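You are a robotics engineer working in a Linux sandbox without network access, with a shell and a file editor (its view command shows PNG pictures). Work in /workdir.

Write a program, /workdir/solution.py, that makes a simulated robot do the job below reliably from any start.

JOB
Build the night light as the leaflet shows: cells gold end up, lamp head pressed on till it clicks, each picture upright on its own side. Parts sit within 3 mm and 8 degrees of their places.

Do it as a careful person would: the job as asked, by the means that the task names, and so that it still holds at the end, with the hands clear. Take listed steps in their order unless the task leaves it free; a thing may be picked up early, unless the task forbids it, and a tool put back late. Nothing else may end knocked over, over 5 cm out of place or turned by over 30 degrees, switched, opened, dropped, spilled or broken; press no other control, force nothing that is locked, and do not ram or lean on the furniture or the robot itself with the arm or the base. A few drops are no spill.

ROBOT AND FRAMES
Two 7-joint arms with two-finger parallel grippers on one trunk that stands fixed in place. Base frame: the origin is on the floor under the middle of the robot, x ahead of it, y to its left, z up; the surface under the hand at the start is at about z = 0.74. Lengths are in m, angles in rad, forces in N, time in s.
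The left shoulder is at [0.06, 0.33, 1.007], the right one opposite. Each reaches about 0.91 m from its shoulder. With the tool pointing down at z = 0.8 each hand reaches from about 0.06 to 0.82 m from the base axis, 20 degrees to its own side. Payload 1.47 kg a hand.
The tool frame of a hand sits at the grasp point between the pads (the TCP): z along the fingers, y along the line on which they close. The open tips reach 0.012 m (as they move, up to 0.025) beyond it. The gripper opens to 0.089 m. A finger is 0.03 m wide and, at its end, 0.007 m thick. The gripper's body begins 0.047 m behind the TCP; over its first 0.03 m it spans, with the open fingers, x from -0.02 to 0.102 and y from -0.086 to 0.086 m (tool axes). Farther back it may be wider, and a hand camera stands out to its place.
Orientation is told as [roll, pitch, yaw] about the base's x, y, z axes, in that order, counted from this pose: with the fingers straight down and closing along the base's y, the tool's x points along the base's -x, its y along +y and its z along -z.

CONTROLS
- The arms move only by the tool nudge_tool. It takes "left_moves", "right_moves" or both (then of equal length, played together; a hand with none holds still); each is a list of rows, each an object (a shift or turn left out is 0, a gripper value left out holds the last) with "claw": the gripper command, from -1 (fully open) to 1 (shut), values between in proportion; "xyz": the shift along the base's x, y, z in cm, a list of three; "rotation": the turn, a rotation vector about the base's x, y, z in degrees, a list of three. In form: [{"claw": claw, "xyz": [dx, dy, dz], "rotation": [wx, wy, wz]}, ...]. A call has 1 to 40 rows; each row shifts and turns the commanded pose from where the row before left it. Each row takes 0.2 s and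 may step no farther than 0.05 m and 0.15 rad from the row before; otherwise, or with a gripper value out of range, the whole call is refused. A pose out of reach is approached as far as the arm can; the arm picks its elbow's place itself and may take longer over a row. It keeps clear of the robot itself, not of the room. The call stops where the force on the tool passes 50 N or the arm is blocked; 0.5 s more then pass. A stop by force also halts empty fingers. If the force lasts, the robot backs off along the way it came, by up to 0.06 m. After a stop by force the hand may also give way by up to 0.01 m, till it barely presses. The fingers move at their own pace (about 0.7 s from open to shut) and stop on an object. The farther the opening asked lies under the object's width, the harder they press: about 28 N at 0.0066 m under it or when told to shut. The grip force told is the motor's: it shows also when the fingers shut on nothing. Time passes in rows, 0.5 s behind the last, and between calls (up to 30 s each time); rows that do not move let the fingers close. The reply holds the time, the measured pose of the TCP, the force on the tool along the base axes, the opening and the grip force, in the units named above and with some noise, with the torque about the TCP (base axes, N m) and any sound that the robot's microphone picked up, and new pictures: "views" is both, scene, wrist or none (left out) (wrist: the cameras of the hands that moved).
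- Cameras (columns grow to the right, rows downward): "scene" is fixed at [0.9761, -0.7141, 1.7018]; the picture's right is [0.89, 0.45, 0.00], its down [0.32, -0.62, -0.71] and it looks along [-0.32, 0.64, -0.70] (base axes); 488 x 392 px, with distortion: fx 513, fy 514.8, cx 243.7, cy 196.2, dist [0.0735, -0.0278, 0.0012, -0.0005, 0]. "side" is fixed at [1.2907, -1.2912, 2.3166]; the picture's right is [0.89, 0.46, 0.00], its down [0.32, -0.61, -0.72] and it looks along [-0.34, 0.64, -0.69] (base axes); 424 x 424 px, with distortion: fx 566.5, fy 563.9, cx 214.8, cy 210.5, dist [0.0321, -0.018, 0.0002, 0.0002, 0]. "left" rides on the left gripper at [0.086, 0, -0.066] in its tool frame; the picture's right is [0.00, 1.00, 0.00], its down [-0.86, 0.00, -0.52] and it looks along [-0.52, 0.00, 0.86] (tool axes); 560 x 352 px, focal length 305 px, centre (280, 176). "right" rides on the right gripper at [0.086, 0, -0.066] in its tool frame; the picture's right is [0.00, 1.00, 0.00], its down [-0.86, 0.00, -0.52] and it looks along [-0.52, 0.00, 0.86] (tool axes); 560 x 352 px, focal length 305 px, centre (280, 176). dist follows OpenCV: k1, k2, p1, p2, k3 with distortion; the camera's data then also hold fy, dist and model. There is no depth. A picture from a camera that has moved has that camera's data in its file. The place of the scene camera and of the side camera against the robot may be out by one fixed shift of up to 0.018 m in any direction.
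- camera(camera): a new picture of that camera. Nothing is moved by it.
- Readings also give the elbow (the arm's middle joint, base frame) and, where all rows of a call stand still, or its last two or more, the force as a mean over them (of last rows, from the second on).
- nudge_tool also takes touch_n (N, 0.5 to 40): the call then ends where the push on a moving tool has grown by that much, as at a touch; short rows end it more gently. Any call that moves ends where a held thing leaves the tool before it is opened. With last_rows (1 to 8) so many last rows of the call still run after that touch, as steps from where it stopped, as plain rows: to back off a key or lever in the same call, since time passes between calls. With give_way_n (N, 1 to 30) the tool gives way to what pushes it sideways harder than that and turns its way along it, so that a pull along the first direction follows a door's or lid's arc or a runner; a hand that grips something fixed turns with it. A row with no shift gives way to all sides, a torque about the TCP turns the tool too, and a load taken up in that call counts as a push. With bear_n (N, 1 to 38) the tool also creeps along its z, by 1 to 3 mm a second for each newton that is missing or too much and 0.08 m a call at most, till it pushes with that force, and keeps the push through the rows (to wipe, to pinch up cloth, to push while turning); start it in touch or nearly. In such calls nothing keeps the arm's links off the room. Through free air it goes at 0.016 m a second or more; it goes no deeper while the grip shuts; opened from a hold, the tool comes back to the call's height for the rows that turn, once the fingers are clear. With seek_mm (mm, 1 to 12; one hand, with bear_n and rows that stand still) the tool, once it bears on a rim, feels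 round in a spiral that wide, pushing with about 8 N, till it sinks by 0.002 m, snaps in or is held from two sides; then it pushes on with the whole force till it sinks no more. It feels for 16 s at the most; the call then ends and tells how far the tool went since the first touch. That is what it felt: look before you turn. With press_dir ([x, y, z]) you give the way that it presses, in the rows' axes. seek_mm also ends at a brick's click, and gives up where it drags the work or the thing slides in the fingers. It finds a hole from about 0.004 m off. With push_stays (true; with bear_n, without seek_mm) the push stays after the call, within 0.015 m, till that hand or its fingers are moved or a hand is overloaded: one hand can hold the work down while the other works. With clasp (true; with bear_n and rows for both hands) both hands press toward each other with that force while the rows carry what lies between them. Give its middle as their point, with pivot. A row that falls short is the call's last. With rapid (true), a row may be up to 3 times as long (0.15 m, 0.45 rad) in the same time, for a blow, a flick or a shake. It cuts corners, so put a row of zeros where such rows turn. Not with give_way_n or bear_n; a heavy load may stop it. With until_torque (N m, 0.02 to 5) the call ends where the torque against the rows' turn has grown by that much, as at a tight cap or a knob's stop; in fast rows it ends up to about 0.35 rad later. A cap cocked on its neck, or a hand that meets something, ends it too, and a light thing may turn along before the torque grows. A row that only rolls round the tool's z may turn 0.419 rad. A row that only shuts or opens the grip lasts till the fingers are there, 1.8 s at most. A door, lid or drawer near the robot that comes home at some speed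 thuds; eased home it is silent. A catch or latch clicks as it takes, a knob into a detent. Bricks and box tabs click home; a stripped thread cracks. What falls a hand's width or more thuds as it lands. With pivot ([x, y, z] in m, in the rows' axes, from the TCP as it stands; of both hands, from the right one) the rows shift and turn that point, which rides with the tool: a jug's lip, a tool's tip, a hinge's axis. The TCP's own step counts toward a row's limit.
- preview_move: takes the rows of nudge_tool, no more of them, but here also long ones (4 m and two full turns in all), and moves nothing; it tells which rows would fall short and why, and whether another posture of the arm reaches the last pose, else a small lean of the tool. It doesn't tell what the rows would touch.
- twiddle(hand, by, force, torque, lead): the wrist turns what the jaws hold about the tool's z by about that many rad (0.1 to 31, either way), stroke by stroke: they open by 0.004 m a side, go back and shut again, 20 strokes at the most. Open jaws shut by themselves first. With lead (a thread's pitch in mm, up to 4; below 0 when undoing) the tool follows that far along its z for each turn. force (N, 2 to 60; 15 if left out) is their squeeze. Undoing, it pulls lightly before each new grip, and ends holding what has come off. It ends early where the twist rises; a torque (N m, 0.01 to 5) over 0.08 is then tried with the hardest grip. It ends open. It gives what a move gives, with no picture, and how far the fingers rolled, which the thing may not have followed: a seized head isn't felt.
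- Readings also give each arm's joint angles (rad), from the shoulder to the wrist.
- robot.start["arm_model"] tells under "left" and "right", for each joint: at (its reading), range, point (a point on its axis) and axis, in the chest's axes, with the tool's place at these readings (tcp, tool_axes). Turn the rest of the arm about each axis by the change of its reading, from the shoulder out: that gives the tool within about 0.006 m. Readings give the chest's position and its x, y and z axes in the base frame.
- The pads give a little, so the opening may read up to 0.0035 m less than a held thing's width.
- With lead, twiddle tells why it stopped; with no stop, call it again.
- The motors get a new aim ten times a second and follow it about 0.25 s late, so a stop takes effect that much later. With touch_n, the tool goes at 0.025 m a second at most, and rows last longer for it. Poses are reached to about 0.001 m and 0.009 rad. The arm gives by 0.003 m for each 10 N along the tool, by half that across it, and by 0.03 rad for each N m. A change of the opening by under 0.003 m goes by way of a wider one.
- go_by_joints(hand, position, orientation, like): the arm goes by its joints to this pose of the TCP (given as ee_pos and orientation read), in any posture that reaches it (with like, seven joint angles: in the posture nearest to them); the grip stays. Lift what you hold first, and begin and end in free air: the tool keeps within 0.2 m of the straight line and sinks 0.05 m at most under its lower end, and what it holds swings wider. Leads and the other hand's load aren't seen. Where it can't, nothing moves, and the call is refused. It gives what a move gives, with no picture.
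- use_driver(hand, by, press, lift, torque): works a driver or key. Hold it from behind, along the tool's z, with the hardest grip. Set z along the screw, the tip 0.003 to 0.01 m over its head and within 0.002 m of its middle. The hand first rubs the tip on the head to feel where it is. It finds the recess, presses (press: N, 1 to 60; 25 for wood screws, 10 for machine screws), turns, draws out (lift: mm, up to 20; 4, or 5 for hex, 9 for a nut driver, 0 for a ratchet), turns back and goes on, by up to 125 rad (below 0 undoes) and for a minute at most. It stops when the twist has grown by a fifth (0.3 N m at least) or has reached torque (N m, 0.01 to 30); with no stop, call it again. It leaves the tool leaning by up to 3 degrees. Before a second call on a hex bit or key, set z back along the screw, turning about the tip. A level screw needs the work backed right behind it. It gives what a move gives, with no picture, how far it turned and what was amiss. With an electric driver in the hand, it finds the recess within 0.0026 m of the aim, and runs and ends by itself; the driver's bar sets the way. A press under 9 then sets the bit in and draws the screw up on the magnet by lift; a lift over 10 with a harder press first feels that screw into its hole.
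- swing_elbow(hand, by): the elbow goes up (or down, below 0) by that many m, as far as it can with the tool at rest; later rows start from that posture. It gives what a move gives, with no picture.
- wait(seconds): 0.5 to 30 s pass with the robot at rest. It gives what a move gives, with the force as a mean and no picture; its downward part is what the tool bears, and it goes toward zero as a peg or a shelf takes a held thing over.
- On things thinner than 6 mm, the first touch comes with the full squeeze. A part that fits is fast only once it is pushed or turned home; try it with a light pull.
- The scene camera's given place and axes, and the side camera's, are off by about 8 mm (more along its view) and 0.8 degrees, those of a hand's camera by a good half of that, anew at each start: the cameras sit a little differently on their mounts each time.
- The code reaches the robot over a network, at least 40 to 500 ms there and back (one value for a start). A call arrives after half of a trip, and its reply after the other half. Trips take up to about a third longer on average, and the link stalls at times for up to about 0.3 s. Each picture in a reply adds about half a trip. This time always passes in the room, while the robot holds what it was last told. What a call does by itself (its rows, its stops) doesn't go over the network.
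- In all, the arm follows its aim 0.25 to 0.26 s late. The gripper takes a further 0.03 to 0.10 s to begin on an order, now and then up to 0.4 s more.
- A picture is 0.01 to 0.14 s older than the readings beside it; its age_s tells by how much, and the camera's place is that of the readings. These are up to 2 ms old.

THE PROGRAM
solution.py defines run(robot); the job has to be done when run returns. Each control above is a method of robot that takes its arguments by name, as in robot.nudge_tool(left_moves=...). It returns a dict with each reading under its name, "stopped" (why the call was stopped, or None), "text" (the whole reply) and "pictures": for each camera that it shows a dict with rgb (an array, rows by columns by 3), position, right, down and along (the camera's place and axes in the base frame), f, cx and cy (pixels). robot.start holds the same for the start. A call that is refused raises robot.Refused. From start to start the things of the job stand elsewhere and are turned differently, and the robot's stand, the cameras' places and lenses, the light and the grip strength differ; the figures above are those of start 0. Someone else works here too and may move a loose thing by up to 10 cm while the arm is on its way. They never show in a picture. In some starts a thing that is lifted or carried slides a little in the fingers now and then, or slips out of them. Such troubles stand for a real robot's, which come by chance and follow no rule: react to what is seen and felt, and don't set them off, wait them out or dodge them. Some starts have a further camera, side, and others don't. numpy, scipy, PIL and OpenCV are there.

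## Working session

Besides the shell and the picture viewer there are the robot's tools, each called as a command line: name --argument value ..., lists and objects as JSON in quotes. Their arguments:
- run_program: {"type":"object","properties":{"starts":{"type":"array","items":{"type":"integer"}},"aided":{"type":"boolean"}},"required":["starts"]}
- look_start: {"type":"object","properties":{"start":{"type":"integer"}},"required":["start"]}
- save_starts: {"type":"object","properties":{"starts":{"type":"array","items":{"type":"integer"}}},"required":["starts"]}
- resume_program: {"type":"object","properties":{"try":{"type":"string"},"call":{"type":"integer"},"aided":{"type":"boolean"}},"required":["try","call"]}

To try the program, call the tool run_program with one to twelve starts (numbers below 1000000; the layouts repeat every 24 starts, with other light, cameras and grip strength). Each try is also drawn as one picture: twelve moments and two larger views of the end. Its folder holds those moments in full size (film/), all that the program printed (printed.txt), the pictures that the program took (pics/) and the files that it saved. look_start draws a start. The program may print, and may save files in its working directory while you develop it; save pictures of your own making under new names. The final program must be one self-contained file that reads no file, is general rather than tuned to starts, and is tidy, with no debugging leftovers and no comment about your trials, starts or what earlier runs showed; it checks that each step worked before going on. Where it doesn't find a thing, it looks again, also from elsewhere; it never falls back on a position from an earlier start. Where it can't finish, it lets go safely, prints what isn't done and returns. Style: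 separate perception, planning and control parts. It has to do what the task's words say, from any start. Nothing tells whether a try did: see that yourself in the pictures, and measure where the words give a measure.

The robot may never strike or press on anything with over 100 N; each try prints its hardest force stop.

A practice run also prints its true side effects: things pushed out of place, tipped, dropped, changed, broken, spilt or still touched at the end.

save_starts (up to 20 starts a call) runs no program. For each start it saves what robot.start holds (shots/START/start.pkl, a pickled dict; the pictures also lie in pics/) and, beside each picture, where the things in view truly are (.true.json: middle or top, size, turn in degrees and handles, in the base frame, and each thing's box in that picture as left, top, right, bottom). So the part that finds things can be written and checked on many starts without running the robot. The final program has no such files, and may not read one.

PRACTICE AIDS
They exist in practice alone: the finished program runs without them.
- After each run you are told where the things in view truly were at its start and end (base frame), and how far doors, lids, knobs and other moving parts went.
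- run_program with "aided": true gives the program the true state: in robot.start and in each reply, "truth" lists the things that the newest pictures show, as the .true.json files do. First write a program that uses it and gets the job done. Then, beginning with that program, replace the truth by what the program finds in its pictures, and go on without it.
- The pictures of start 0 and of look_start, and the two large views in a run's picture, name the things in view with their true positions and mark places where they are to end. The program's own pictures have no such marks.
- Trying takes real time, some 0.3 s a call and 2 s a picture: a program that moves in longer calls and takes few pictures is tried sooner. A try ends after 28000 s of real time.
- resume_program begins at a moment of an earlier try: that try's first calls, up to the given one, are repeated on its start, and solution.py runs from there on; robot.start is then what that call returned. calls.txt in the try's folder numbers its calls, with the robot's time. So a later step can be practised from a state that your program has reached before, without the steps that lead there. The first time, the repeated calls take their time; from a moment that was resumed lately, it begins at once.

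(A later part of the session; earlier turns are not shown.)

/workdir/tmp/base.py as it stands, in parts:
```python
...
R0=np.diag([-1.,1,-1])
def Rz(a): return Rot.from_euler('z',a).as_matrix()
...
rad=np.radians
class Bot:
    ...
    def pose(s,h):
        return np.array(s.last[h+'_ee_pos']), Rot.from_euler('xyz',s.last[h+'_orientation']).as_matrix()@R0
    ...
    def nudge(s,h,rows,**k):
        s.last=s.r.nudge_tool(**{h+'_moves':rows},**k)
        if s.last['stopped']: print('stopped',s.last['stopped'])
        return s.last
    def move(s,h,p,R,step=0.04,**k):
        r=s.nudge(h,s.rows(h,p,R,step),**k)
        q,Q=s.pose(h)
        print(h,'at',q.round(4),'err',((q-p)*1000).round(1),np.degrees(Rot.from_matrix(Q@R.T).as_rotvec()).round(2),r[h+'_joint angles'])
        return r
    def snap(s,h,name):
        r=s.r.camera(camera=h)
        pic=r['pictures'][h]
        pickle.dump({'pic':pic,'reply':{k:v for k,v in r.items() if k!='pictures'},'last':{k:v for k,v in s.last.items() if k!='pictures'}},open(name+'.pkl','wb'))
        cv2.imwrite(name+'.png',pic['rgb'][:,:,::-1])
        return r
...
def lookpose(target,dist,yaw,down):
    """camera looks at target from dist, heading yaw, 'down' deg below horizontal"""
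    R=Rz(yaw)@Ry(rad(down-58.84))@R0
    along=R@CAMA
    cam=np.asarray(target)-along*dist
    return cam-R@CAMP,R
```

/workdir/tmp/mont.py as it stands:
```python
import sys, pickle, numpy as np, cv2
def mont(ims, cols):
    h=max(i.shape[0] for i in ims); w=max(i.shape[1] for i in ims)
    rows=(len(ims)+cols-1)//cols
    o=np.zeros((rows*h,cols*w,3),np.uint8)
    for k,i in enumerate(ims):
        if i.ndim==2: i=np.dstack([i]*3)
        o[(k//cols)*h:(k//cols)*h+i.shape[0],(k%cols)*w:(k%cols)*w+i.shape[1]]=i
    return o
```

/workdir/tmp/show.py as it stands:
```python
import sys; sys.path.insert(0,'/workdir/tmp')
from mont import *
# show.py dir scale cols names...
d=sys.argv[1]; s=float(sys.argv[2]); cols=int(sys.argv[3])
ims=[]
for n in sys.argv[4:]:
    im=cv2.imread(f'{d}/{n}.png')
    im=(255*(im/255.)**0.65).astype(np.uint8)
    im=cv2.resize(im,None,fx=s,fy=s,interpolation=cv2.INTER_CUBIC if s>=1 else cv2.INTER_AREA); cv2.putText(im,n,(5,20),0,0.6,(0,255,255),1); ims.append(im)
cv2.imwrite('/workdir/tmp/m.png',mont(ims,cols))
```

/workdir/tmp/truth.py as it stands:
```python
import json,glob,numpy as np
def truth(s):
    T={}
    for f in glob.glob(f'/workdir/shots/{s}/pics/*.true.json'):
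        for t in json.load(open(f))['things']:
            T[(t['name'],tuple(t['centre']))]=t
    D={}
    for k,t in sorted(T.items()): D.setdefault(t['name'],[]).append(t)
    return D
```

View /workdir/tmp/m.png

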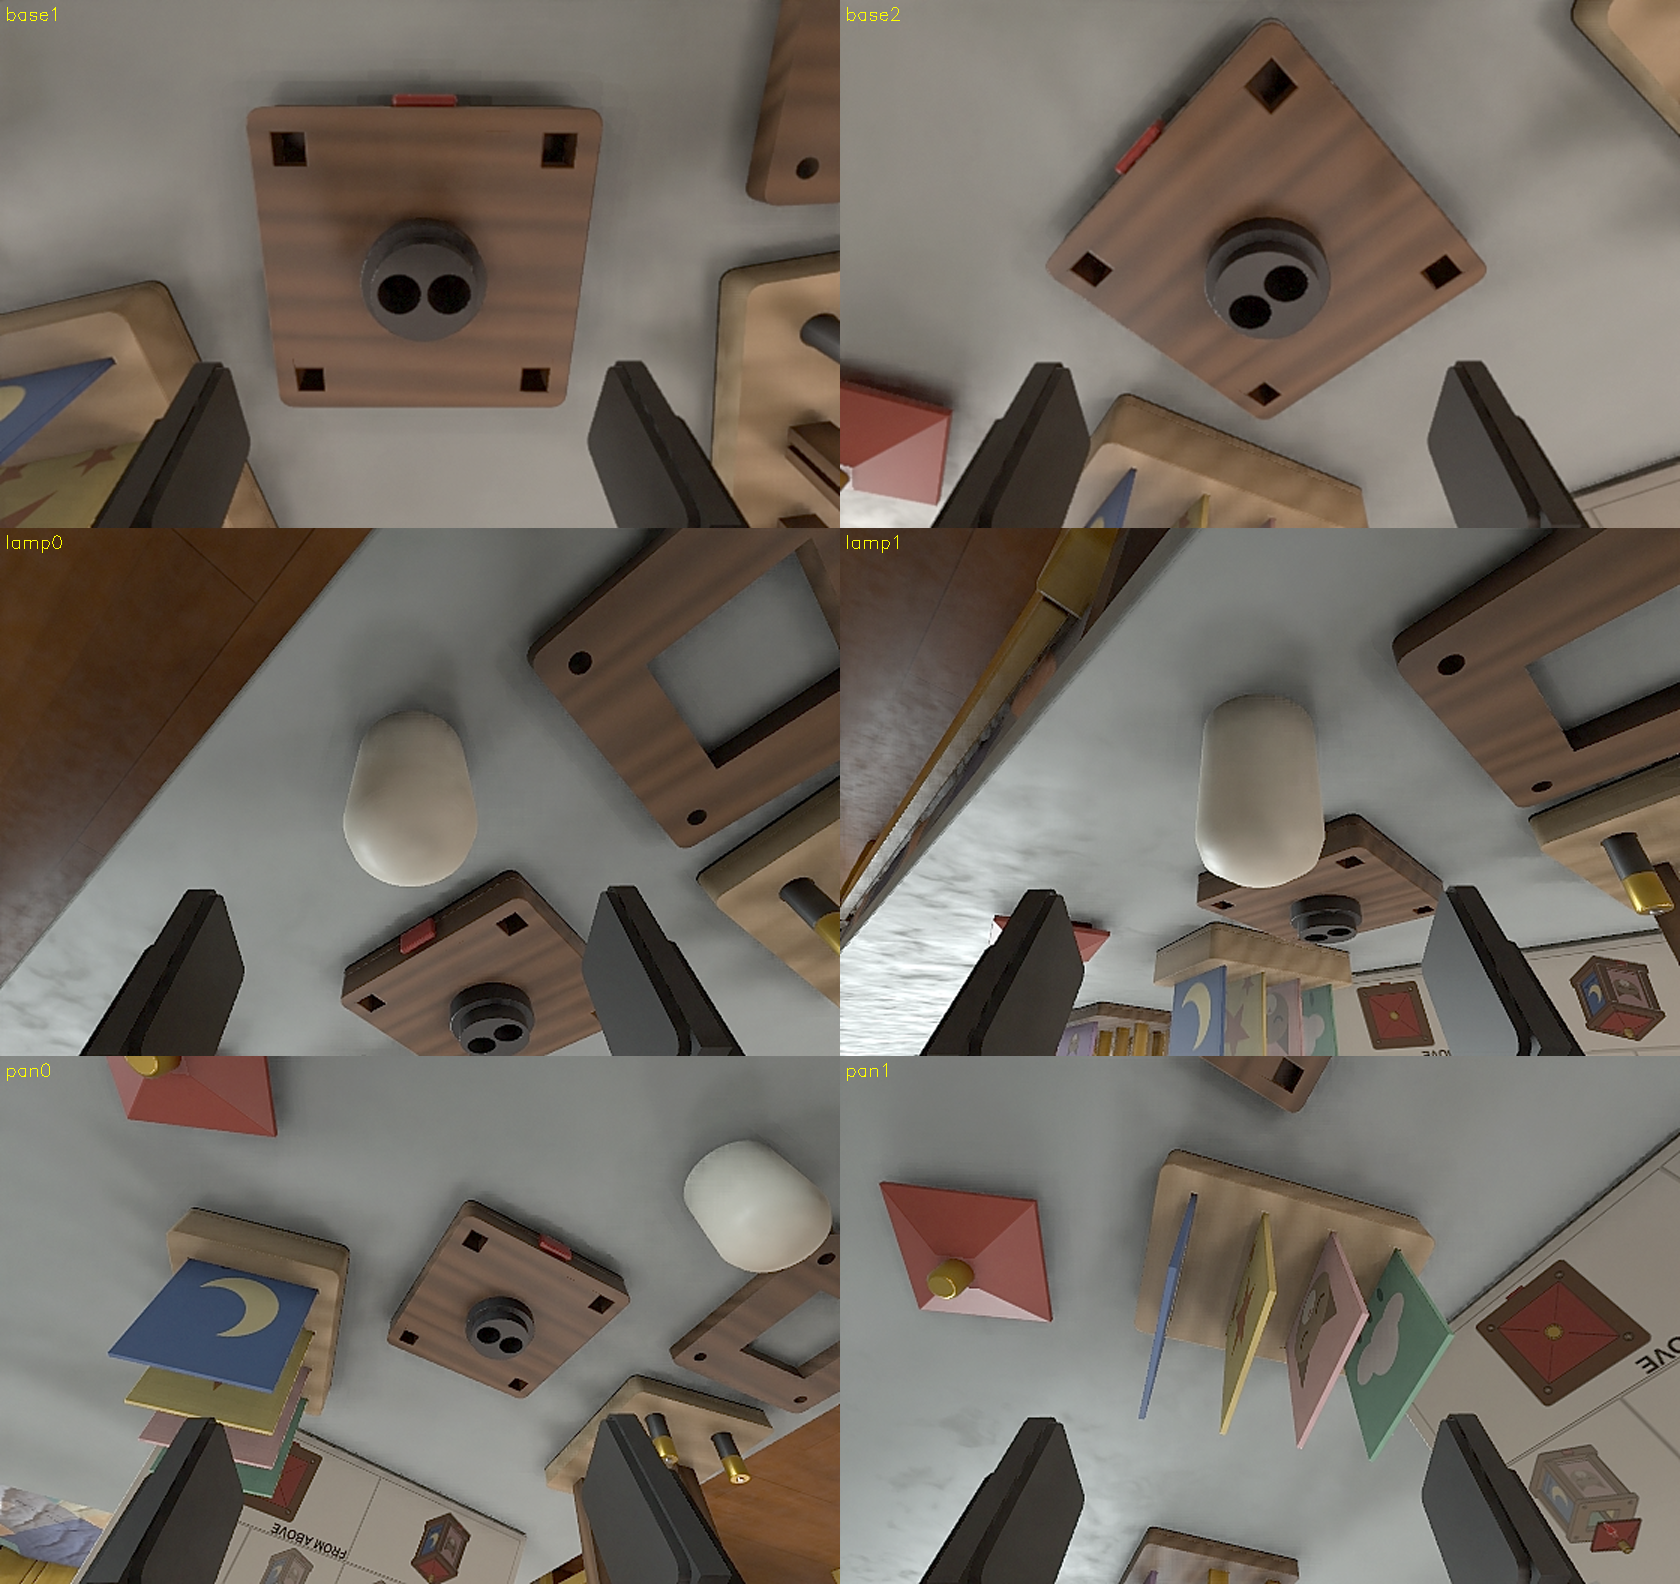

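View /workdir/runs/005_start2/film.png

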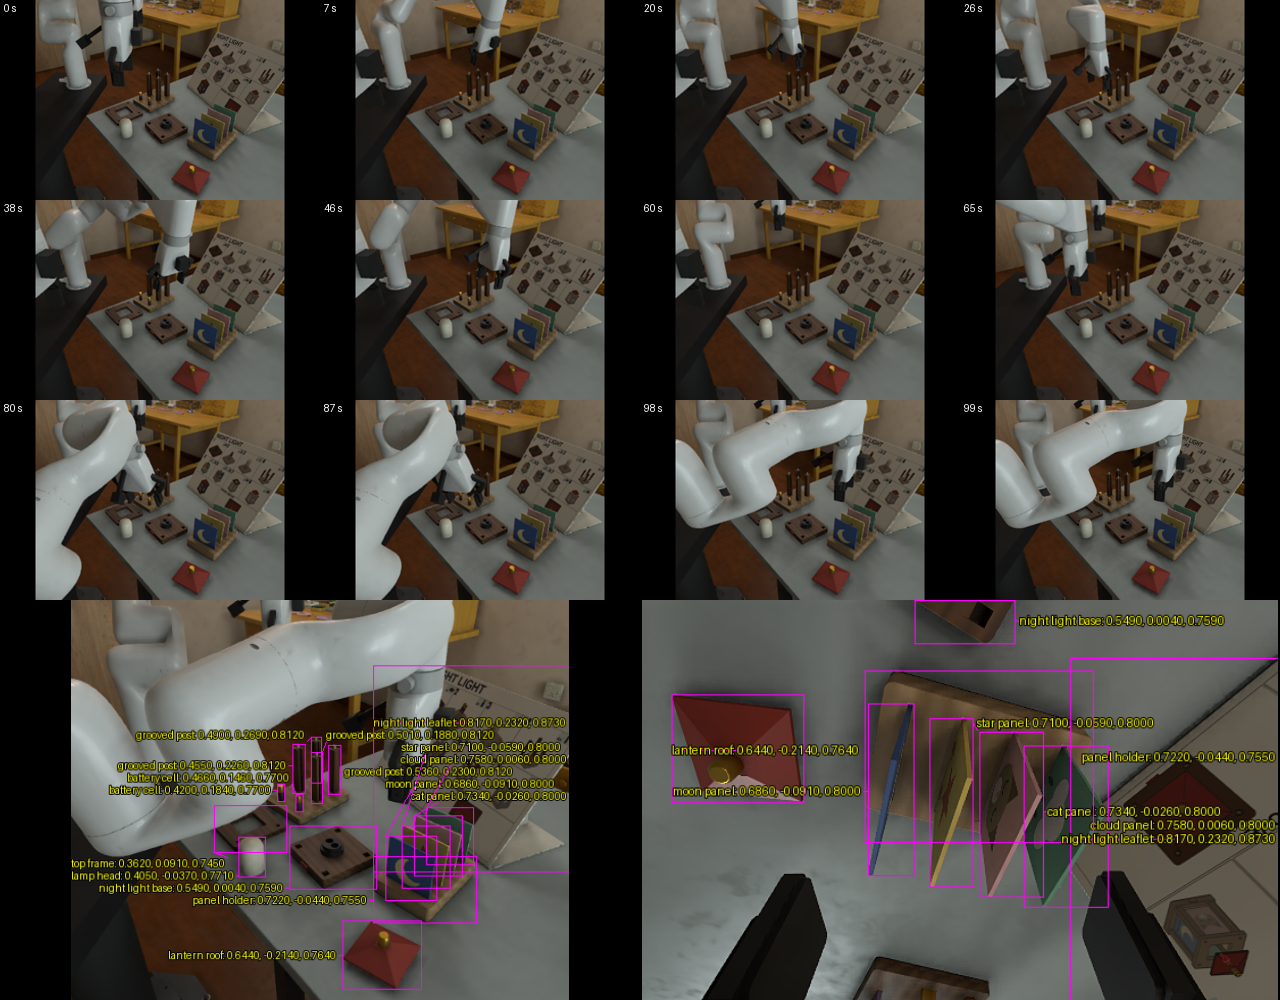

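```bash
cd /workdir
python3 - <<'E'
import sys; sys.path.insert(0,'tmp')
from truth import *
import pickle
from base import *
st=pickle.load(open('shots/0/start.pkl','rb'))
for s in (0,5,13):
  st=pickle.load(open(f'shots/{s}/start.pkl','rb'))
  for h in ('left','right'):
    m=st['arm_model'][h]
    P=np.array(m['point']);A=np.array(m['axis']);q=np.array(m['at'])
    # zero configuration
    R=np.eye(3);t=np.zeros(3);P0=[];A0=[]
    for i in range(7):
        P0.append(R@P[i]+t);A0.append(R@A[i])
        Ri=Rot.from_rotvec(-q[i]*A[i]/np.linalg.norm(A[i])).as_matrix()
        t=R@(P[i]-Ri@P[i])+t; R=R@Ri
    print(h,np.round(P0,4).tolist(),np.round(A0,3).tolist(),(R@m['tcp']+t).round(4),(R@np.array(m['tool_axes']).T).T.round(3).tolist())
def need(S,p,h,th):
    z=np.array([np.sin(th)*np.cos(h),np.sin(th)*np.sin(h),-np.cos(th)])
    c=p-0.247*z-S
    a=c@z; r=np.linalg.norm(c-a*z)
    return np.hypot(a,r-0.076)
SH={'L':np.array([.06,.33,1.007]),'R':np.array([.06,-.33,1.007])}
for s in range(24):
    D=truth(s); B=D['night light base'][0]; by=rad(B['yaw']); bc=np.array(B['centre'])
    out=[]
    for n,ang in (('star',180),('cloud',90),('moon',0),('cat',-90)):
        if n+' panel' not in D: out.append('?'); continue
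        t=D[n+' panel'][0]; p=np.array(t['centre']); py=rad(t['yaw'])
        q=bc+Rz(by+rad(ang))@[0.048,0,0]
        best={}
        for k,S in SH.items():
            opts=[]
            for th in range(0,75,5):
              for f in (0,np.pi):
                for g in (0,np.pi):
                  for off in (0,0.02):
                    h1=py+f; h2=by+rad(ang+90)+g
                    a=max(need(S,np.r_[p[:2]-off*np.array([np.cos(h1),np.sin(h1)]),z],h1,rad(th)) for z in (0.85,0.9))
                    b=max(need(S,np.r_[q[:2]-off*np.array([np.cos(h2),np.sin(h2)]),z],h2,rad(th)) for z in (0.87,0.99))
                    opts.append((max(a,b,0.635),th,a,b))
            best[k]=min(opts)
        k=min(best,key=lambda k:best[k][:2])
        out.append('%s %s t%2d %.3f %.3f%s'%(n,k,best[k][1],best[k][2],best[k][3],'!' if best[k][0]>0.643 else ' '))
    print('%2d'%s,' | '.join(out))
E
```

```text
left [[0.06, 0.33, 0.0], [0.06, 0.33, 0.0], [0.06, 0.33, 0.293], [0.1125, 0.33, 0.293], [0.0352, 0.33, 0.6356], [0.0352, 0.33, 0.6356], [-0.0408, 0.33, 0.7325]] [[0.0, 0.0, -1.0], [-0.0, 1.0, 0.0], [-0.0, -0.0, -1.0], [0.0, 1.0, 0.0], [-0.0, 0.0, -1.0], [0.0, 1.0, 0.0], [-0.0, 0.0, -1.0]] [-0.0408  0.33    0.8823] [[-1.0, 0.0, 0.0], [-0.0, -1.0, -0.0], [0.0, -0.0, 1.0]]
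right [[0.06, -0.33, 0.0], [0.06, -0.33, 0.0], [0.0601, -0.33, 0.293], [0.1125, -0.33, 0.2929], [0.0351, -0.33, 0.6354], [0.0351, -0.33, 0.6354], [-0.0409, -0.3301, 0.7324]] [[0.0, 0.0, 1.0], [0.0, 1.0, 0.0], [0.0, 0.0, 1.0], [-0.0, 1.0, -0.0], [0.0, 0.0, 1.0], [-0.0, 1.0, 0.0], [0.0, -0.0, 1.0]] [-0.0409 -0.3301  0.8822] [[-1.0, -0.0, 0.0], [0.0, -1.0, -0.0], [0.0, -0.0, 1.0]]
left [[0.06, 0.33, 0.0], [0.06, 0.33, 0.0], [0.06, 0.33, 0.293], [0.1125, 0.3301, 0.293], [0.0351, 0.33, 0.6355], [0.0351, 0.33, 0.6355], [-0.0409, 0.33, 0.7325]] [[0.0, 0.0, -1.0], [-0.0, 1.0, 0.0], [0.0, 0.0, -1.0], [-0.0, 1.0, -0.0], [0.0, -0.0, -1.0], [-0.0, 1.0, -0.0], [0.0, -0.0, -1.0]] [-0.0409  0.33    0.8823] [[-1.0, -0.0, -0.0], [0.0, -1.0, 0.0], [-0.0, 0.0, 1.0]]
right [[0.06, -0.33, 0.0], [0.06, -0.33, 0.0], [0.06, -0.33, 0.293], [0.1125, -0.33, 0.293], [0.035, -0.3301, 0.6356], [0.035, -0.3301, 0.6356], [-0.041, -0.33, 0.7326]] [[0.0, 0.0, 1.0], [0.0, 1.0, 0.0], [0.0, 0.0, 1.0], [-0.0, 1.0, -0.0], [0.0, 0.0, 1.0], [-0.0, 1.0, 0.0], [0.0, 0.0, 1.0]] [-0.041  -0.33    0.8824] [[-1.0, 0.0, 0.0], [-0.0, -1.0, 0.0], [0.0, 0.0, 1.0]]
left [[0.06, 0.33, 0.0], [0.06, 0.33, 0.0], [0.06, 0.33, 0.293], [0.1126, 0.33, 0.293], [0.0351, 0.33, 0.6354], [0.0351, 0.33, 0.6354], [-0.0409, 0.33, 0.7324]] [[0.0, 0.0, -1.0], [0.0, 1.0, 0.0], [-0.0, -0.0, -1.0], [0.0, 1.0, -0.0], [-0.0, -0.0, -1.0], [0.0, 1.0, 0.0], [-0.0, -0.0, -1.0]] [-0.0409  0.33    0.8822] [[-1.0, 0.0, 0.0], [-0.0, -1.0, 0.0], [0.0, 0.0, 1.0]]
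right [[0.06, -0.33, 0.0], [0.06, -0.33, 0.0], [0.06, -0.33, 0.293], [0.1125, -0.33, 0.293], [0.035, -0.33, 0.6356], [0.035, -0.33, 0.6356], [-0.041, -0.33, 0.7326]] [[0.0, 0.0, 1.0], [0.0, 1.0, 0.0], [-0.0, -0.0, 1.0], [0.0, 1.0, 0.0], [-0.0, 0.0, 1.0], [0.0, 1.0, -0.0], [0.0, -0.0, 1.0]] [-0.041  -0.33    0.8824] [[-1.0, 0.0, 0.0], [-0.0, -1.0, -0.0], [0.0, -0.0, 1.0]]
 0 star L t20 0.617 0.526  | cloud L t25 0.634 0.450  | moon R t 0 0.624 0.613  | cat L t20 0.634 0.490 
 1 star R t 0 0.598 0.546  | cloud L t 5 0.617 0.485  | moon R t 0 0.569 0.559  | cat R t 0 0.628 0.523 
 2 star R t 0 0.634 0.544  | cloud L t15 0.624 0.495  | moon R t 0 0.600 0.553  | cat L t15 0.616 0.467 
 3 star L t15 0.626 0.510  | cloud L t25 0.630 0.483  | moon R t 0 0.620 0.598  | cat L t20 0.626 0.464 
 4 star R t 0 0.607 0.560  | cloud L t 5 0.623 0.503  | moon R t 0 0.575 0.545  | cat L t 5 0.620 0.459 
 5 star L t 5 0.630 0.480  | cloud L t15 0.620 0.497  | moon R t 0 0.612 0.577  | cat L t10 0.623 0.461 
 6 star L t20 0.620 0.496  | cloud L t30 0.625 0.418  | moon R t 0 0.626 0.597  | cat L t25 0.621 0.420 
 7 star R t 0 0.503 0.547  | cloud R t 0 0.579 0.587  | moon L t 0 0.628 0.585  | cat R t 0 0.541 0.503 
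 8 star R t10 0.625 0.516  | cloud L t35 0.635 0.438  | moon R t 0 0.621 0.605  | cat R t20 0.635 0.496 
 9 star R t10 0.632 0.547  | cloud L t20 0.627 0.489  | moon R t 0 0.612 0.619  | cat L t15 0.632 0.493 
10 star L t 0 0.611 0.449  | cloud L t 5 0.628 0.449  | moon L t 0 0.596 0.533  | cat L t 0 0.629 0.485 
11 star R t 0 0.558 0.602  | cloud R t 5 0.634 0.612  | moon R t 0 0.520 0.555  | cat R t 0 0.597 0.546 
12 star R t 0 0.522 0.590  | cloud R t 0 0.590 0.600  | moon R t 0 0.490 0.535  | cat R t 0 0.557 0.530 
13 star L t 0 0.545 0.390  | cloud L t 0 0.570 0.424  | moon L t 0 0.536 0.470  | cat L t 0 0.556 0.410 
14 star L t20 0.621 0.499  | cloud L t30 0.633 0.463  | moon R t 5 0.626 0.614  | cat L t25 0.626 0.441 
15 star R t15 0.631 0.506  | cloud L t50 0.634 0.488  | moon R t 0 0.627 0.601  | cat R t40 0.632 0.592 
16 star R t10 0.624 0.492  | cloud L t30 0.618 0.450  | moon R t 0 0.614 0.563  | cat L t25 0.627 0.459 
17 star R t10 0.612 0.620  | cloud L t35 0.625 0.621  | moon R t 0 0.597 0.597  | cat R t20 0.631 0.536 
18 star L t20 0.632 0.514  | cloud L t35 0.630 0.455  | moon R t 0 0.612 0.591  | cat L t30 0.620 0.433 
19 star R t30 0.629 0.426  | cloud L t70 0.661 0.475! | moon R t 5 0.628 0.528  | cat L t70 0.644 0.411!
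20 star L t40 0.630 0.494  | cloud L t70 0.637 0.485  | moon R t 0 0.625 0.606  | cat L t50 0.631 0.442 
21 star R t15 0.635 0.469  | cloud L t45 0.631 0.466  | moon R t 0 0.622 0.560  | cat L t40 0.625 0.457 
22 star L t25 0.635 0.446  | cloud L t50 0.631 0.460  | moon R t 0 0.602 0.560  | cat L t35 0.634 0.417 
23 star R t 5 0.570 0.618  | cloud R t15 0.629 0.622  | moon R t 0 0.544 0.586  | cat R t 0 0.615 0.578 
```

```bash
cd /workdir; python3 - <<'E'
import sys; sys.path.insert(0,'tmp')
from truth import *
for s in (15,19,20,21,22):
    D=truth(s)
    for n in ('moon','star','cat','cloud'):
        t=D[n+' panel'][0]; p=np.array(t['centre'])
        print(s,n,p,t['yaw'],np.hypot(p[0]-.06,p[1]-.33).round(3),np.hypot(p[0]-.06,p[1]+.33).round(3))
E
cat > tmp/kin.py <<'E'
class Arm:
    def __init__(s,start,h):
        m=start['arm_model'][h]
        ax=np.array(start['chest axes']).T; c=np.array(start['chest position'])
        s.P=np.array(m['point'])@ax.T+c; s.A=np.array(m['axis'])@ax.T; s.A/=np.linalg.norm(s.A,axis=1)[:,None]
        s.at=np.array(m['at']); s.lim=np.array(m['range']); s.tcp=ax@m['tcp']+c; s.R=ax@np.array(m['tool_axes']).T
    def fk(s,q):
        R=np.eye(3);t=np.zeros(3);P=[];A=[]
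        for i in range(7):
            P.append(R@s.P[i]+t);A.append(R@s.A[i])
            Ri=cv2.Rodrigues((q[i]-s.at[i])*s.A[i])[0]
            t=R@(s.P[i]-Ri@s.P[i])+t; R=R@Ri
        return R@s.tcp+t,R@s.R,np.array(P),np.array(A)
E
cat tmp/base.py tmp/kin.py > solution.py; cat >> solution.py <<'E'
def run(robot):
    b=Bot(robot)
    np.set_printoptions(precision=4,suppress=True,linewidth=150)
    arm=Arm(robot.start,'left')
    # tracking test
    p0,_=b.pose('left'); cmd=p0.copy(); Rc=R0.copy()
    def rep(tag):
        p,R=b.pose('left'); f=arm.fk(b.last['left_joint angles'])
        print(tag,'t',b.last['t'],'err',((p-cmd)*1000).round(1),np.degrees(Rot.from_matrix(R@Rc.T).as_rotvec()).round(2),'fk',((f[0]-p)*1000).round(1),b.last['left_ft_force'])
    for d in [(3,0,0),(0,0,0),(0,0,0),(0,3,0),(0,0,0),(0.05,0,0),(0.05,0,0),(0.05,0,0),(0.05,0,0),(0,0.05,0),(0,0.05,0),(0,0.05,0),(0,-0.05,0),(0,-0.05,0),(0,-0.05,0),(0,0,-1),(0,0,-1),(0,0,-1),(0,0,-1),(0,0,-.2),(0,0,-.2),(0,0,-.2),(0,0,-.2),(0,0,.2),(0,0,.2)]:
        b.nudge('left',[{'xyz':list(d)}]); cmd+=np.array(d)/100; rep(str(d))
    b.last=robot.wait(seconds=2); rep('wait')
    print(b.last['text']); print(b.last.keys())
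    r=robot.preview_move(left_moves=[{'xyz':[10,0,0]},{'rotation':[0,0,-90]},{'xyz':[30,0,0]}]); print(r)
    # look at the left hand from the right one
    b.move('right',[0.35,-0.3,1.05],R0)
    c=np.array([0.45,0.1,1.0])
    p,R=lookpose(c+[0,0,0.08],0.36,rad(90),15)
    b.last=robot.go_by_joints(hand='right',position=list(p),orientation=list(Rot.from_matrix(R@R0.T).as_euler('xyz'))); print(b.last['text'])
    k=0
    for yaw,claw in ((0,-1),(90,-1),(90,1),(180,1),(270,0)):
        b.move('left',c,Rz(rad(yaw))@R0); b.nudge('left',[{'claw':claw}]); print(b.last['left_finger_gap'])
        b.snap('right','hand%d'%k); b.snap('left','own%d'%k); k+=1
    for claw in (0.25,0.5,0.75,0.9,-0.5):
        b.nudge('left',[{'claw':claw}]); print(claw,b.last['left_finger_gap']); b.snap('left','own%d'%k); k+=1
E
```

```text
15 moon [ 0.742 -0.183  0.8  ] -47.0 0.853 0.698
15 star [ 0.771 -0.156  0.8  ] -47.0 0.861 0.732
15 cat [ 0.801 -0.128  0.8  ] -47.0 0.871 0.768
15 cloud [ 0.83  -0.101  0.8  ] -47.0 0.882 0.803
19 moon [ 0.754 -0.205  0.8  ] -55.0 0.876 0.705
19 star [ 0.787 -0.182  0.8  ] -55.0 0.889 0.742
19 cat [ 0.82 -0.16  0.8 ] -55.0 0.904 0.779
19 cloud [ 0.852 -0.137  0.8  ] -55.0 0.919 0.815
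20 moon [ 0.73  -0.163  0.8  ] -60.0 0.832 0.69
20 star [ 0.765 -0.142  0.8  ] -60.0 0.848 0.73
20 cat [ 0.799 -0.122  0.8  ] -60.0 0.866 0.768
20 cloud [ 0.834 -0.102  0.8  ] -60.0 0.886 0.807
21 moon [ 0.728 -0.157  0.8  ] -51.0 0.827 0.69
21 star [ 0.759 -0.132  0.8  ] -51.0 0.838 0.727
21 cat [ 0.79  -0.107  0.8  ] -51.0 0.851 0.763
21 cloud [ 0.821 -0.082  0.8  ] -51.0 0.865 0.8
22 moon [ 0.69  -0.124  0.8  ] -68.0 0.777 0.663
22 star [ 0.727 -0.109  0.8  ] -68.0 0.799 0.703
22 cat [ 0.764 -0.094  0.8  ] -68.0 0.822 0.743
22 cloud [ 0.801 -0.078  0.8  ] -68.0 0.846 0.783
```

run_program --starts '[2]'

```text
start 2: the program ran to its end; ended at 83 s after 59 calls; force stops 0; side effects: none; picture: runs/006_start2/film.png
truly, at the start (base frame, m): night light base middle [0.549, 0.004, 0.759], turned -50.0 degrees; battery cell middle [0.42, 0.184, 0.77], turned -40.0 degrees; battery cell middle [0.466, 0.146, 0.77], turned -40.0 degrees; grooved post middle [0.455, 0.226, 0.812], turned -40.0 degrees; grooved post middle [0.501, 0.188, 0.812], turned -40.0 degrees; grooved post middle [0.49, 0.269, 0.812], turned -130.0 degrees; grooved post middle [0.536, 0.23, 0.812], turned 50.0 degrees; cat panel middle [0.734, -0.026, 0.8], turned -37.0 degrees; moon panel middle [0.686, -0.091, 0.8], turned -37.0 degrees; cloud panel middle [0.758, 0.006, 0.8], turned -37.0 degrees; star panel middle [0.71, -0.059, 0.8], turned -37.0 degrees; top frame middle [0.362, 0.091, 0.745], turned -47.0 degrees; lantern roof middle [0.644, -0.214, 0.764], turned 62.0 degrees; lamp head middle [0.405, -0.037, 0.771], turned -78.0 degrees; post holder middle [0.478, 0.206, 0.749], turned -40.0 degrees; panel holder middle [0.722, -0.044, 0.755], turned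 -37.0 degrees
truly, at the end (base frame, m): night light base middle [0.549, 0.004, 0.759], turned -50.0 degrees; battery cell middle [0.42, 0.184, 0.77], turned -40.0 degrees; battery cell middle [0.466, 0.146, 0.77], turned -40.0 degrees; grooved post middle [0.455, 0.226, 0.812], turned -40.0 degrees; grooved post middle [0.501, 0.188, 0.812], turned -40.0 degrees; grooved post middle [0.49, 0.269, 0.812], turned -130.0 degrees; grooved post middle [0.536, 0.23, 0.812], turned 50.0 degrees; cat panel middle [0.734, -0.026, 0.8], turned -37.0 degrees; moon panel middle [0.686, -0.091, 0.8], turned -37.0 degrees; cloud panel middle [0.758, 0.006, 0.8], turned -37.0 degrees; star panel middle [0.71, -0.059, 0.8], turned -37.0 degrees; top frame middle [0.362, 0.091, 0.745], turned -47.0 degrees; lantern roof middle [0.644, -0.214, 0.764], turned 62.0 degrees; lamp head middle [0.405, -0.037, 0.771], turned -78.0 degrees; post holder middle [0.478, 0.206, 0.749], turned -40.0 degrees; panel holder middle [0.722, -0.044, 0.755], turned -37.0 degrees
elbow: [0.0745, -0.3468, 1.3057]
chest position: [0.0, -0.0002, 1.007]
chest axes: [[1.0, 0.0, 0.0], [0.0, 1.0, 0.0], [0.0, 0.0, 1.0]]
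dict_keys(['stopped', 'text', 't', 'left_ee_pos', 'left_orientation', 'left_ft_force', 'left_mean force', 'left_ft_torque', 'left_finger_gap', 'left_gripper_force', 'left_joint angles', 'left_elbow', 'right_ee_pos', 'right_orientation', 'right_ft_force', 'right_mean force', 'right_ft_torque', 'right_finger_gap', 'right_gripper_force', 'right_joint angles', 'right_elbow', 'chest position', 'chest axes', 'pictures'])
{'stopped': None, 'text': 'left hand would fall short: row 2, 3 (row 2: joint 7 at its end (1 is at the shoulder); short by 0.001 m and 0.611 rad; no clear posture reaches the last pose from here)', 'left hand would fall short': 'row 2, 3 (row 2: joint 7 at its end (1 is at the shoulder); short by 0.001 m and 0.611 rad; no clear posture reaches the last pose from here)', 'pictures': {}}
right at [ 0.3486 -0.3004  1.0487] err [-1.4 -0.4 -1.3] [ 0.11 -0.11  0.  ] [0.737, -0.747, -0.443, 2.368, -0.297, 1.473, -2.71]
t: 42.6
left_ee_pos: [0.4503, 0.2284, 1.0472]
left_orientation: [0.0, 0.0, 0.0]
left_ft_force: [0.0, 0.3, 0.2]
left_ft_torque: [-0.01, -0.01, 0.06]
left_finger_gap: 0.0888
left_gripper_force: 0.0
left_joint angles: [1.436, -0.511, -0.948, 2.058, -0.415, 1.414, -2.519]
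left_elbow: [0.0853, 0.4496, 1.2787]
right_ee_pos: [0.4505, -0.1397, 1.1856]
right_orientation: [-0.002, -0.766, 1.569]
right_ft_force: [-0.3, 1.1, 0.1]
right_ft_torque: [-0.03, 0.0, -0.01]
right_finger_gap: 0.0889
right_gripper_force: 0.0
right_joint angles: [-0.171, -0.288, 0.185, 1.899, 0.819, 1.534, 1.545]
right_elbow: [0.0269, -0.3159, 1.3019]
chest position: [0.0, -0.0002, 1.007]
chest axes: [[1.0, 0.0, 0.0], [0.0, 1.0, 0.0], [0.0, 0.0, 1.0]]
left at [0.4494 0.1005 0.9997] err [-0.6  0.5 -0.3] [0.23 0.   0.11] [1.648, -0.161, -1.054, 2.028, -0.154, 1.201, -2.485]
0.0888
left at [0.451  0.0998 1.    ] err [ 1.  -0.2  0. ] [0.11 0.   0.18] [1.445, -0.115, -0.874, 2.026, -0.096, 1.192, -0.958]
0.0888
left at [0.4499 0.0996 0.9998] err [-0.1 -0.4 -0.2] [0.11 0.   0.01] [1.445, -0.119, -0.873, 2.028, -0.099, 1.192, -0.956]
0.0
left at [0.45   0.0994 1.0001] err [ 0.  -0.6  0.1] [ 0.23 -0.29 -0.09] [1.337, -0.11, -0.768, 2.032, -0.087, 1.189, 0.602]
0.0
left at [0.4501 0.1005 0.9994] err [ 0.1  0.5 -0.6] [ 0.17 -0.29  0.33] [1.166, -0.096, -0.609, 2.035, -0.066, 1.183, 2.161]
0.0441
0.25 0.0335
0.5 0.0219
0.75 0.0108
0.9 0.0046
-0.5 0.0665
```

```bash
cd /workdir; head -27 runs/006_start2/printed.txt | cut -c1-130; python3 tmp/show.py runs/006_start2 1.5 2 hand0 hand1 hand2 hand3 own2 own5
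```

```text
(3, 0, 0) t 1.2 err [ 1.4 -1.2  0.6] [0. 0. 0.] fk [ 0.2  0.3 -0.5] [-0.5, -0.2, -1.1]
(0, 0, 0) t 2.5 err [ 0.9 -0.8  0.6] [0. 0. 0.] fk [-0.2 -0.3 -0. ] [0.4, 0.0, 0.1]
(0, 0, 0) t 3.7 err [ 1.  -0.8  0.6] [0. 0. 0.] fk [-0.3 -0.3 -0. ] [-0.6, -0.3, 0.2]
(0, 3, 0) t 4.9 err [ 0.7 -2.1  0.4] [-0.11  0.   -0.06] fk [-0.2 -0.8  0.4] [-0.9, -0.1, -0.1]
(0, 0, 0) t 6.1 err [ 1.  -1.8  0.5] [0. 0. 0.] fk [-0.5 -1.2  0. ] [-0.2, 0.4, -0.7]
(0.05, 0, 0) t 7.4 err [ 0.4 -0.7 -0.6] [0. 0. 0.] fk [ 0.  -0.2  0. ] [-0.2, 0.2, 0.5]
(0.05, 0, 0) t 8.6 err [-0.1 -0.7 -0.5] [0. 0. 0.] fk [ 0.  -0.2 -0.1] [-0.3, 0.8, -0.6]
(0.05, 0, 0) t 9.9 err [-0.6 -0.7 -0.5] [0. 0. 0.] fk [ 0.  -0.2 -0.1] [-0.2, -0.4, -0.7]
(0.05, 0, 0) t 11.3 err [-0.2  0.2 -0.3] [0. 0. 0.] fk [-0.1 -0.6 -0.5] [-0.3, -0.2, 0.0]
(0, 0.05, 0) t 12.5 err [-0.3 -0.4 -0.4] [0. 0. 0.] fk [ 0.  -0.4 -0.1] [0.0, -0.5, 0.3]
(0, 0.05, 0) t 13.7 err [-1.3  0.  -0.5] [0. 0. 0.] fk [ 0.  -0.1  0.3] [-0.6, -0.1, 0.6]
(0, 0.05, 0) t 14.9 err [-1.2 -0.5 -0.4] [0. 0. 0.] fk [-0.1 -0.1  0.2] [0.3, -0.2, 0.3]
(0, -0.05, 0) t 16.1 err [-1.2  0.  -0.4] [0. 0. 0.] fk [-0.1 -0.1  0.2] [0.2, 0.2, -0.3]
(0, -0.05, 0) t 17.4 err [-1.2  0.5 -0.4] [0. 0. 0.] fk [-0.1 -0.1  0.2] [1.0, 0.4, -0.2]
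(0, -0.05, 0) t 18.6 err [-0.3  0.1 -0.4] [0. 0. 0.] fk [ 0.2  0.3 -0.4] [0.1, -0.3, 0.8]
(0, 0, -1) t 19.8 err [-0.4  0.9 -0.4] [0. 0. 0.] fk [-0.  -0.5  0.6] [-1.3, 0.5, -0.7]
(0, 0, -1) t 21.0 err [-0.2  1.  -0.1] [0. 0. 0.] fk [0.2 0.  0. ] [-0.4, 0.6, 0.1]
(0, 0, -1) t 22.2 err [-0.6  0.7  0. ] [0. 0. 0.] fk [ 0.  -0.1 -0.1] [-0.8, 0.0, -0.9]
(0, 0, -1) t 23.5 err [-0.8  0.3 -0.4] [0. 0. 0.] fk [ 0.  -0.1  0.1] [-0.7, -0.4, -0.1]
(0, 0, -0.2) t 24.7 err [ 0.2  0.5 -0.6] [0. 0. 0.] fk [ 0.1 -0.2  0.2] [0.6, 0.4, -0.1]
(0, 0, -0.2) t 26.0 err [0.3 0.3 0.1] [0. 0. 0.] fk [-0.2 -0.4  0.1] [0.7, 0.1, -0.6]
(0, 0, -0.2) t 27.2 err [0.3 0.3 0. ] [0. 0. 0.] fk [-0.  -0.2  0.2] [0.0, 0.0, 0.5]
(0, 0, -0.2) t 28.4 err [0.3 0.2 0.2] [0. 0. 0.] fk [0.4 0.2 0.2] [0.1, -0.4, 0.6]
(0, 0, 0.2) t 29.6 err [0.5 0.1 0.4] [0. 0. 0.] fk [ 0.2 -0.2  0.3] [-0.6, 0.5, -0.6]
(0, 0, 0.2) t 30.9 err [0.4 0.2 0.2] [0. 0. 0.] fk [0.  0.  0.2] [-0.1, 0.8, -0.6]
wait t 34.0 err [0.3 0.2 0. ] [0. 0. 0.] fk [ 0.1 -0.1  0.1] [0.7, 0.0, -0.1]
t: 34.0
```

View /workdir/tmp/m.png

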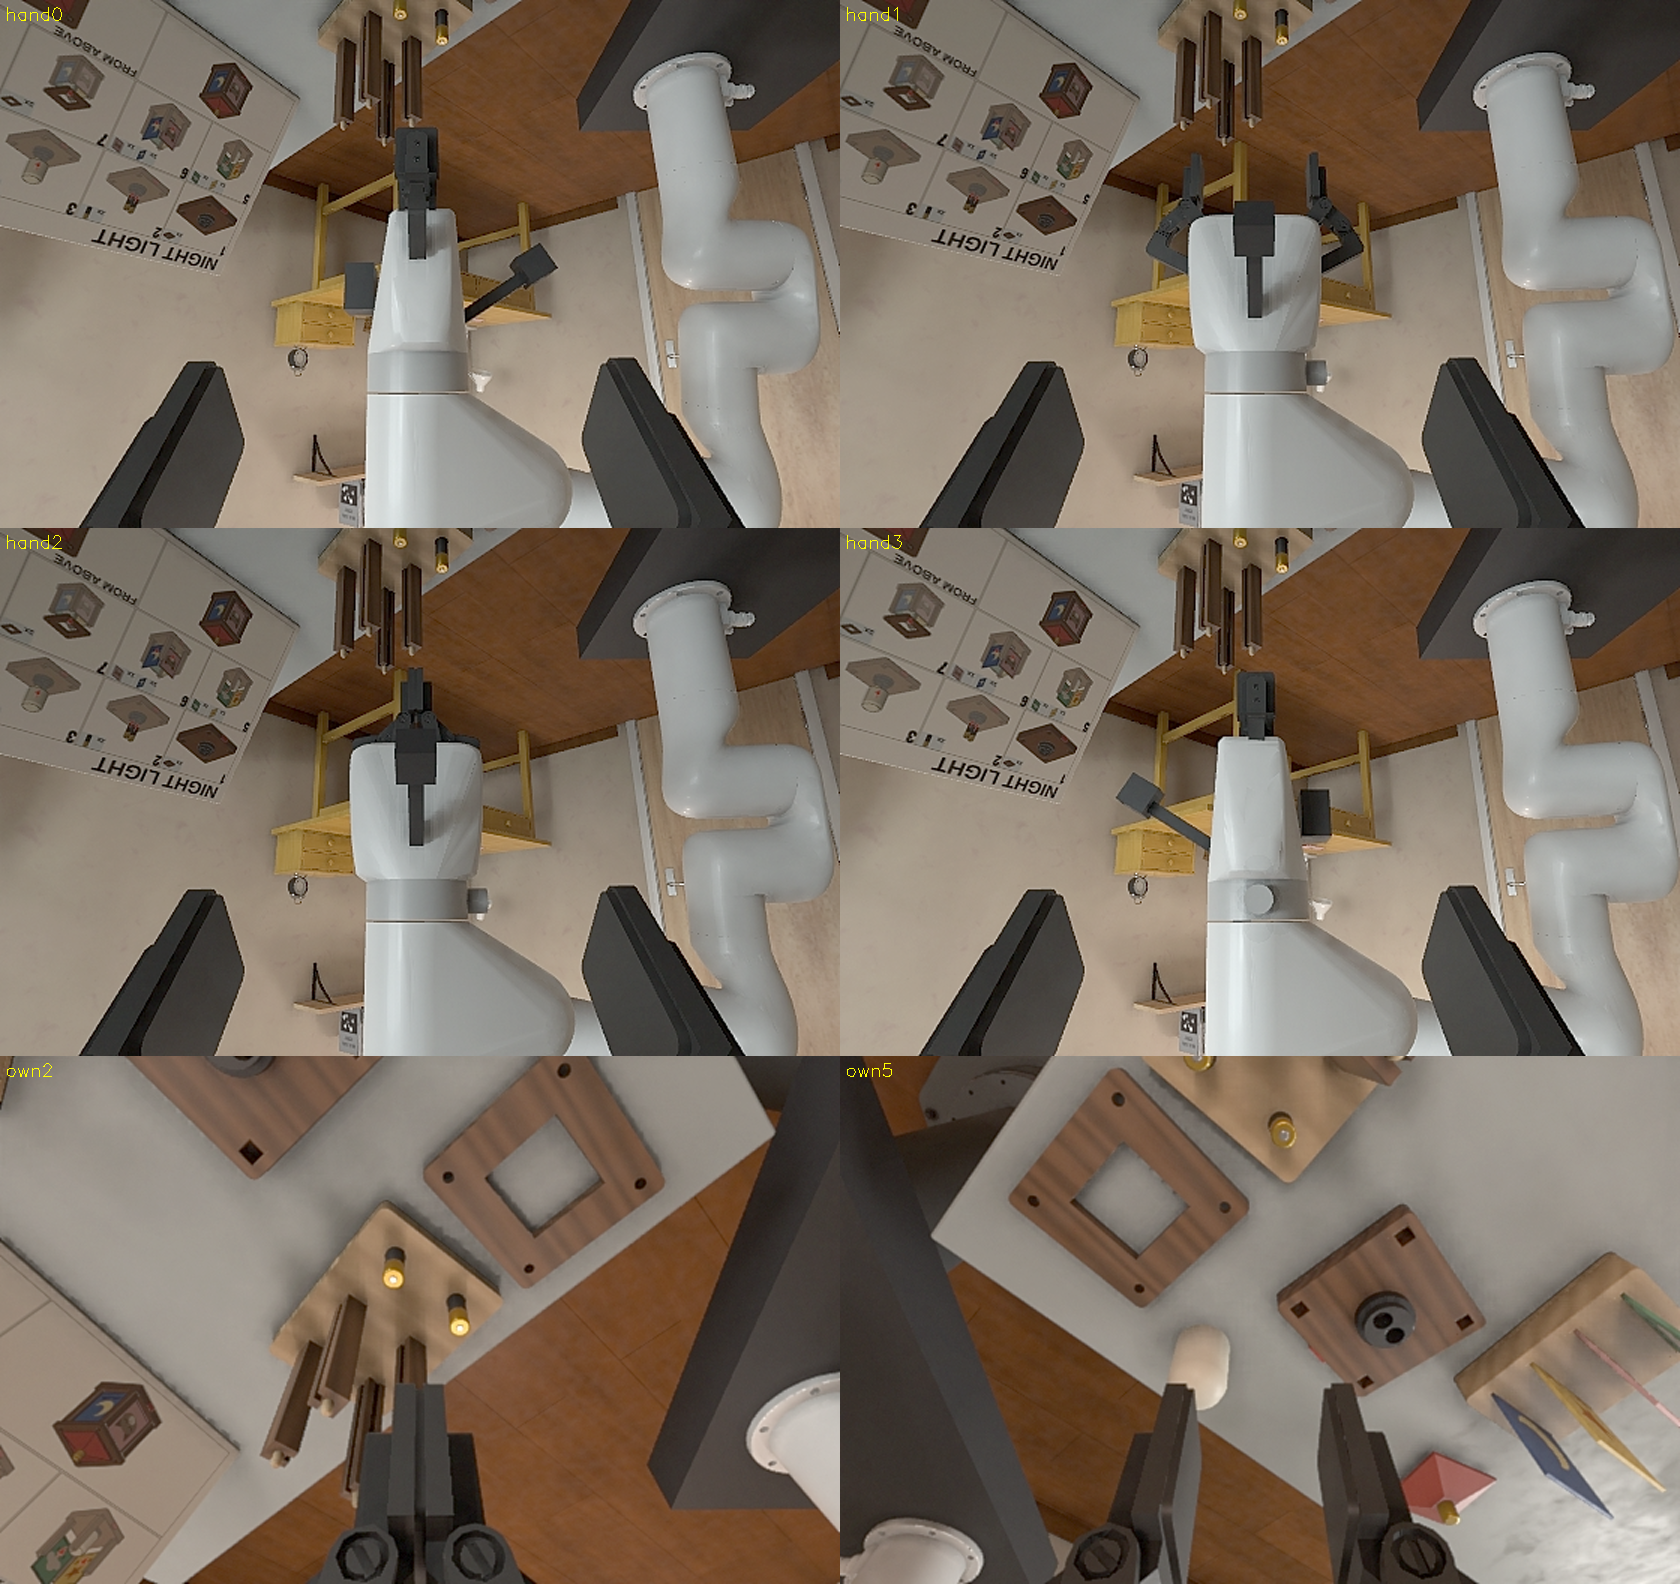

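```bash
cd /workdir; cat > tmp/rect.py <<'E'
import sys; sys.path.insert(0,'/workdir/tmp')
from mont import *
def proj(pic,P):
    d=P-pic['position']; z=d@pic['along']
    return np.stack([pic['cx']+pic['f']*(d@pic['right'])/z,pic['cy']+pic['f']*(d@pic['down'])/z],-1)
def rect(pic,o,ex,ey,xr,yr,res,grid=0.01):
    xs=np.arange(xr[0],xr[1],res); ys=np.arange(yr[1],yr[0],-res)
    P=np.asarray(o)+xs[None,:,None]*np.asarray(ex)+ys[:,None,None]*np.asarray(ey)
    uv=proj(pic,P).astype(np.float32)
    im=cv2.remap(pic['rgb'][:,:,::-1].copy(),uv[...,0]-0.5,uv[...,1]-0.5,cv2.INTER_CUBIC)
    im=(255*(im/255.)**0.6).astype(np.uint8); ov=im.copy()
    if grid:
      for g in np.arange(np.ceil(xr[0]/grid),xr[1]/grid):
        x=int(round((g*grid-xr[0])/res)); cv2.line(ov,(x,0),(x,9999),(0,255,0) if g%5 else (0,0,255),1)
        if g%2==0: cv2.putText(im,'%d'%round(g*grid*1000),(x-8,12),0,0.35,(0,255,255),1);cv2.putText(ov,'%d'%round(g*grid*1000),(x-8,12),0,0.35,(0,255,255),1)
      for g in np.arange(np.ceil(yr[0]/grid),yr[1]/grid):
        y=int(round((yr[1]-g*grid)/res)); cv2.line(ov,(0,y),(9999,y),(0,255,0) if g%5 else (0,0,255),1)
        if g%2==0: cv2.putText(im,'%d'%round(g*grid*1000),(0,y+4),0,0.35,(0,255,255),1);cv2.putText(ov,'%d'%round(g*grid*1000),(0,y+4),0,0.35,(0,255,255),1)
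    return cv2.addWeighted(im,0.75,ov,0.25,0)
E
python3 - <<'E'
import sys; sys.path.insert(0,'tmp')
from rect import *
ims=[]
for k in (0,1,2,3):
    d=pickle.load(open(f'runs/006_start2/hand{k}.pkl','rb'))
    ims.append(rect(d['pic'],d['last']['left_ee_pos'],[1,0,0],[0,0,1],(-.12,.12),(-.04,.17),0.0003))
cv2.imwrite('tmp/m.png',mont(ims,2))
E
```

```text
(no output)
```

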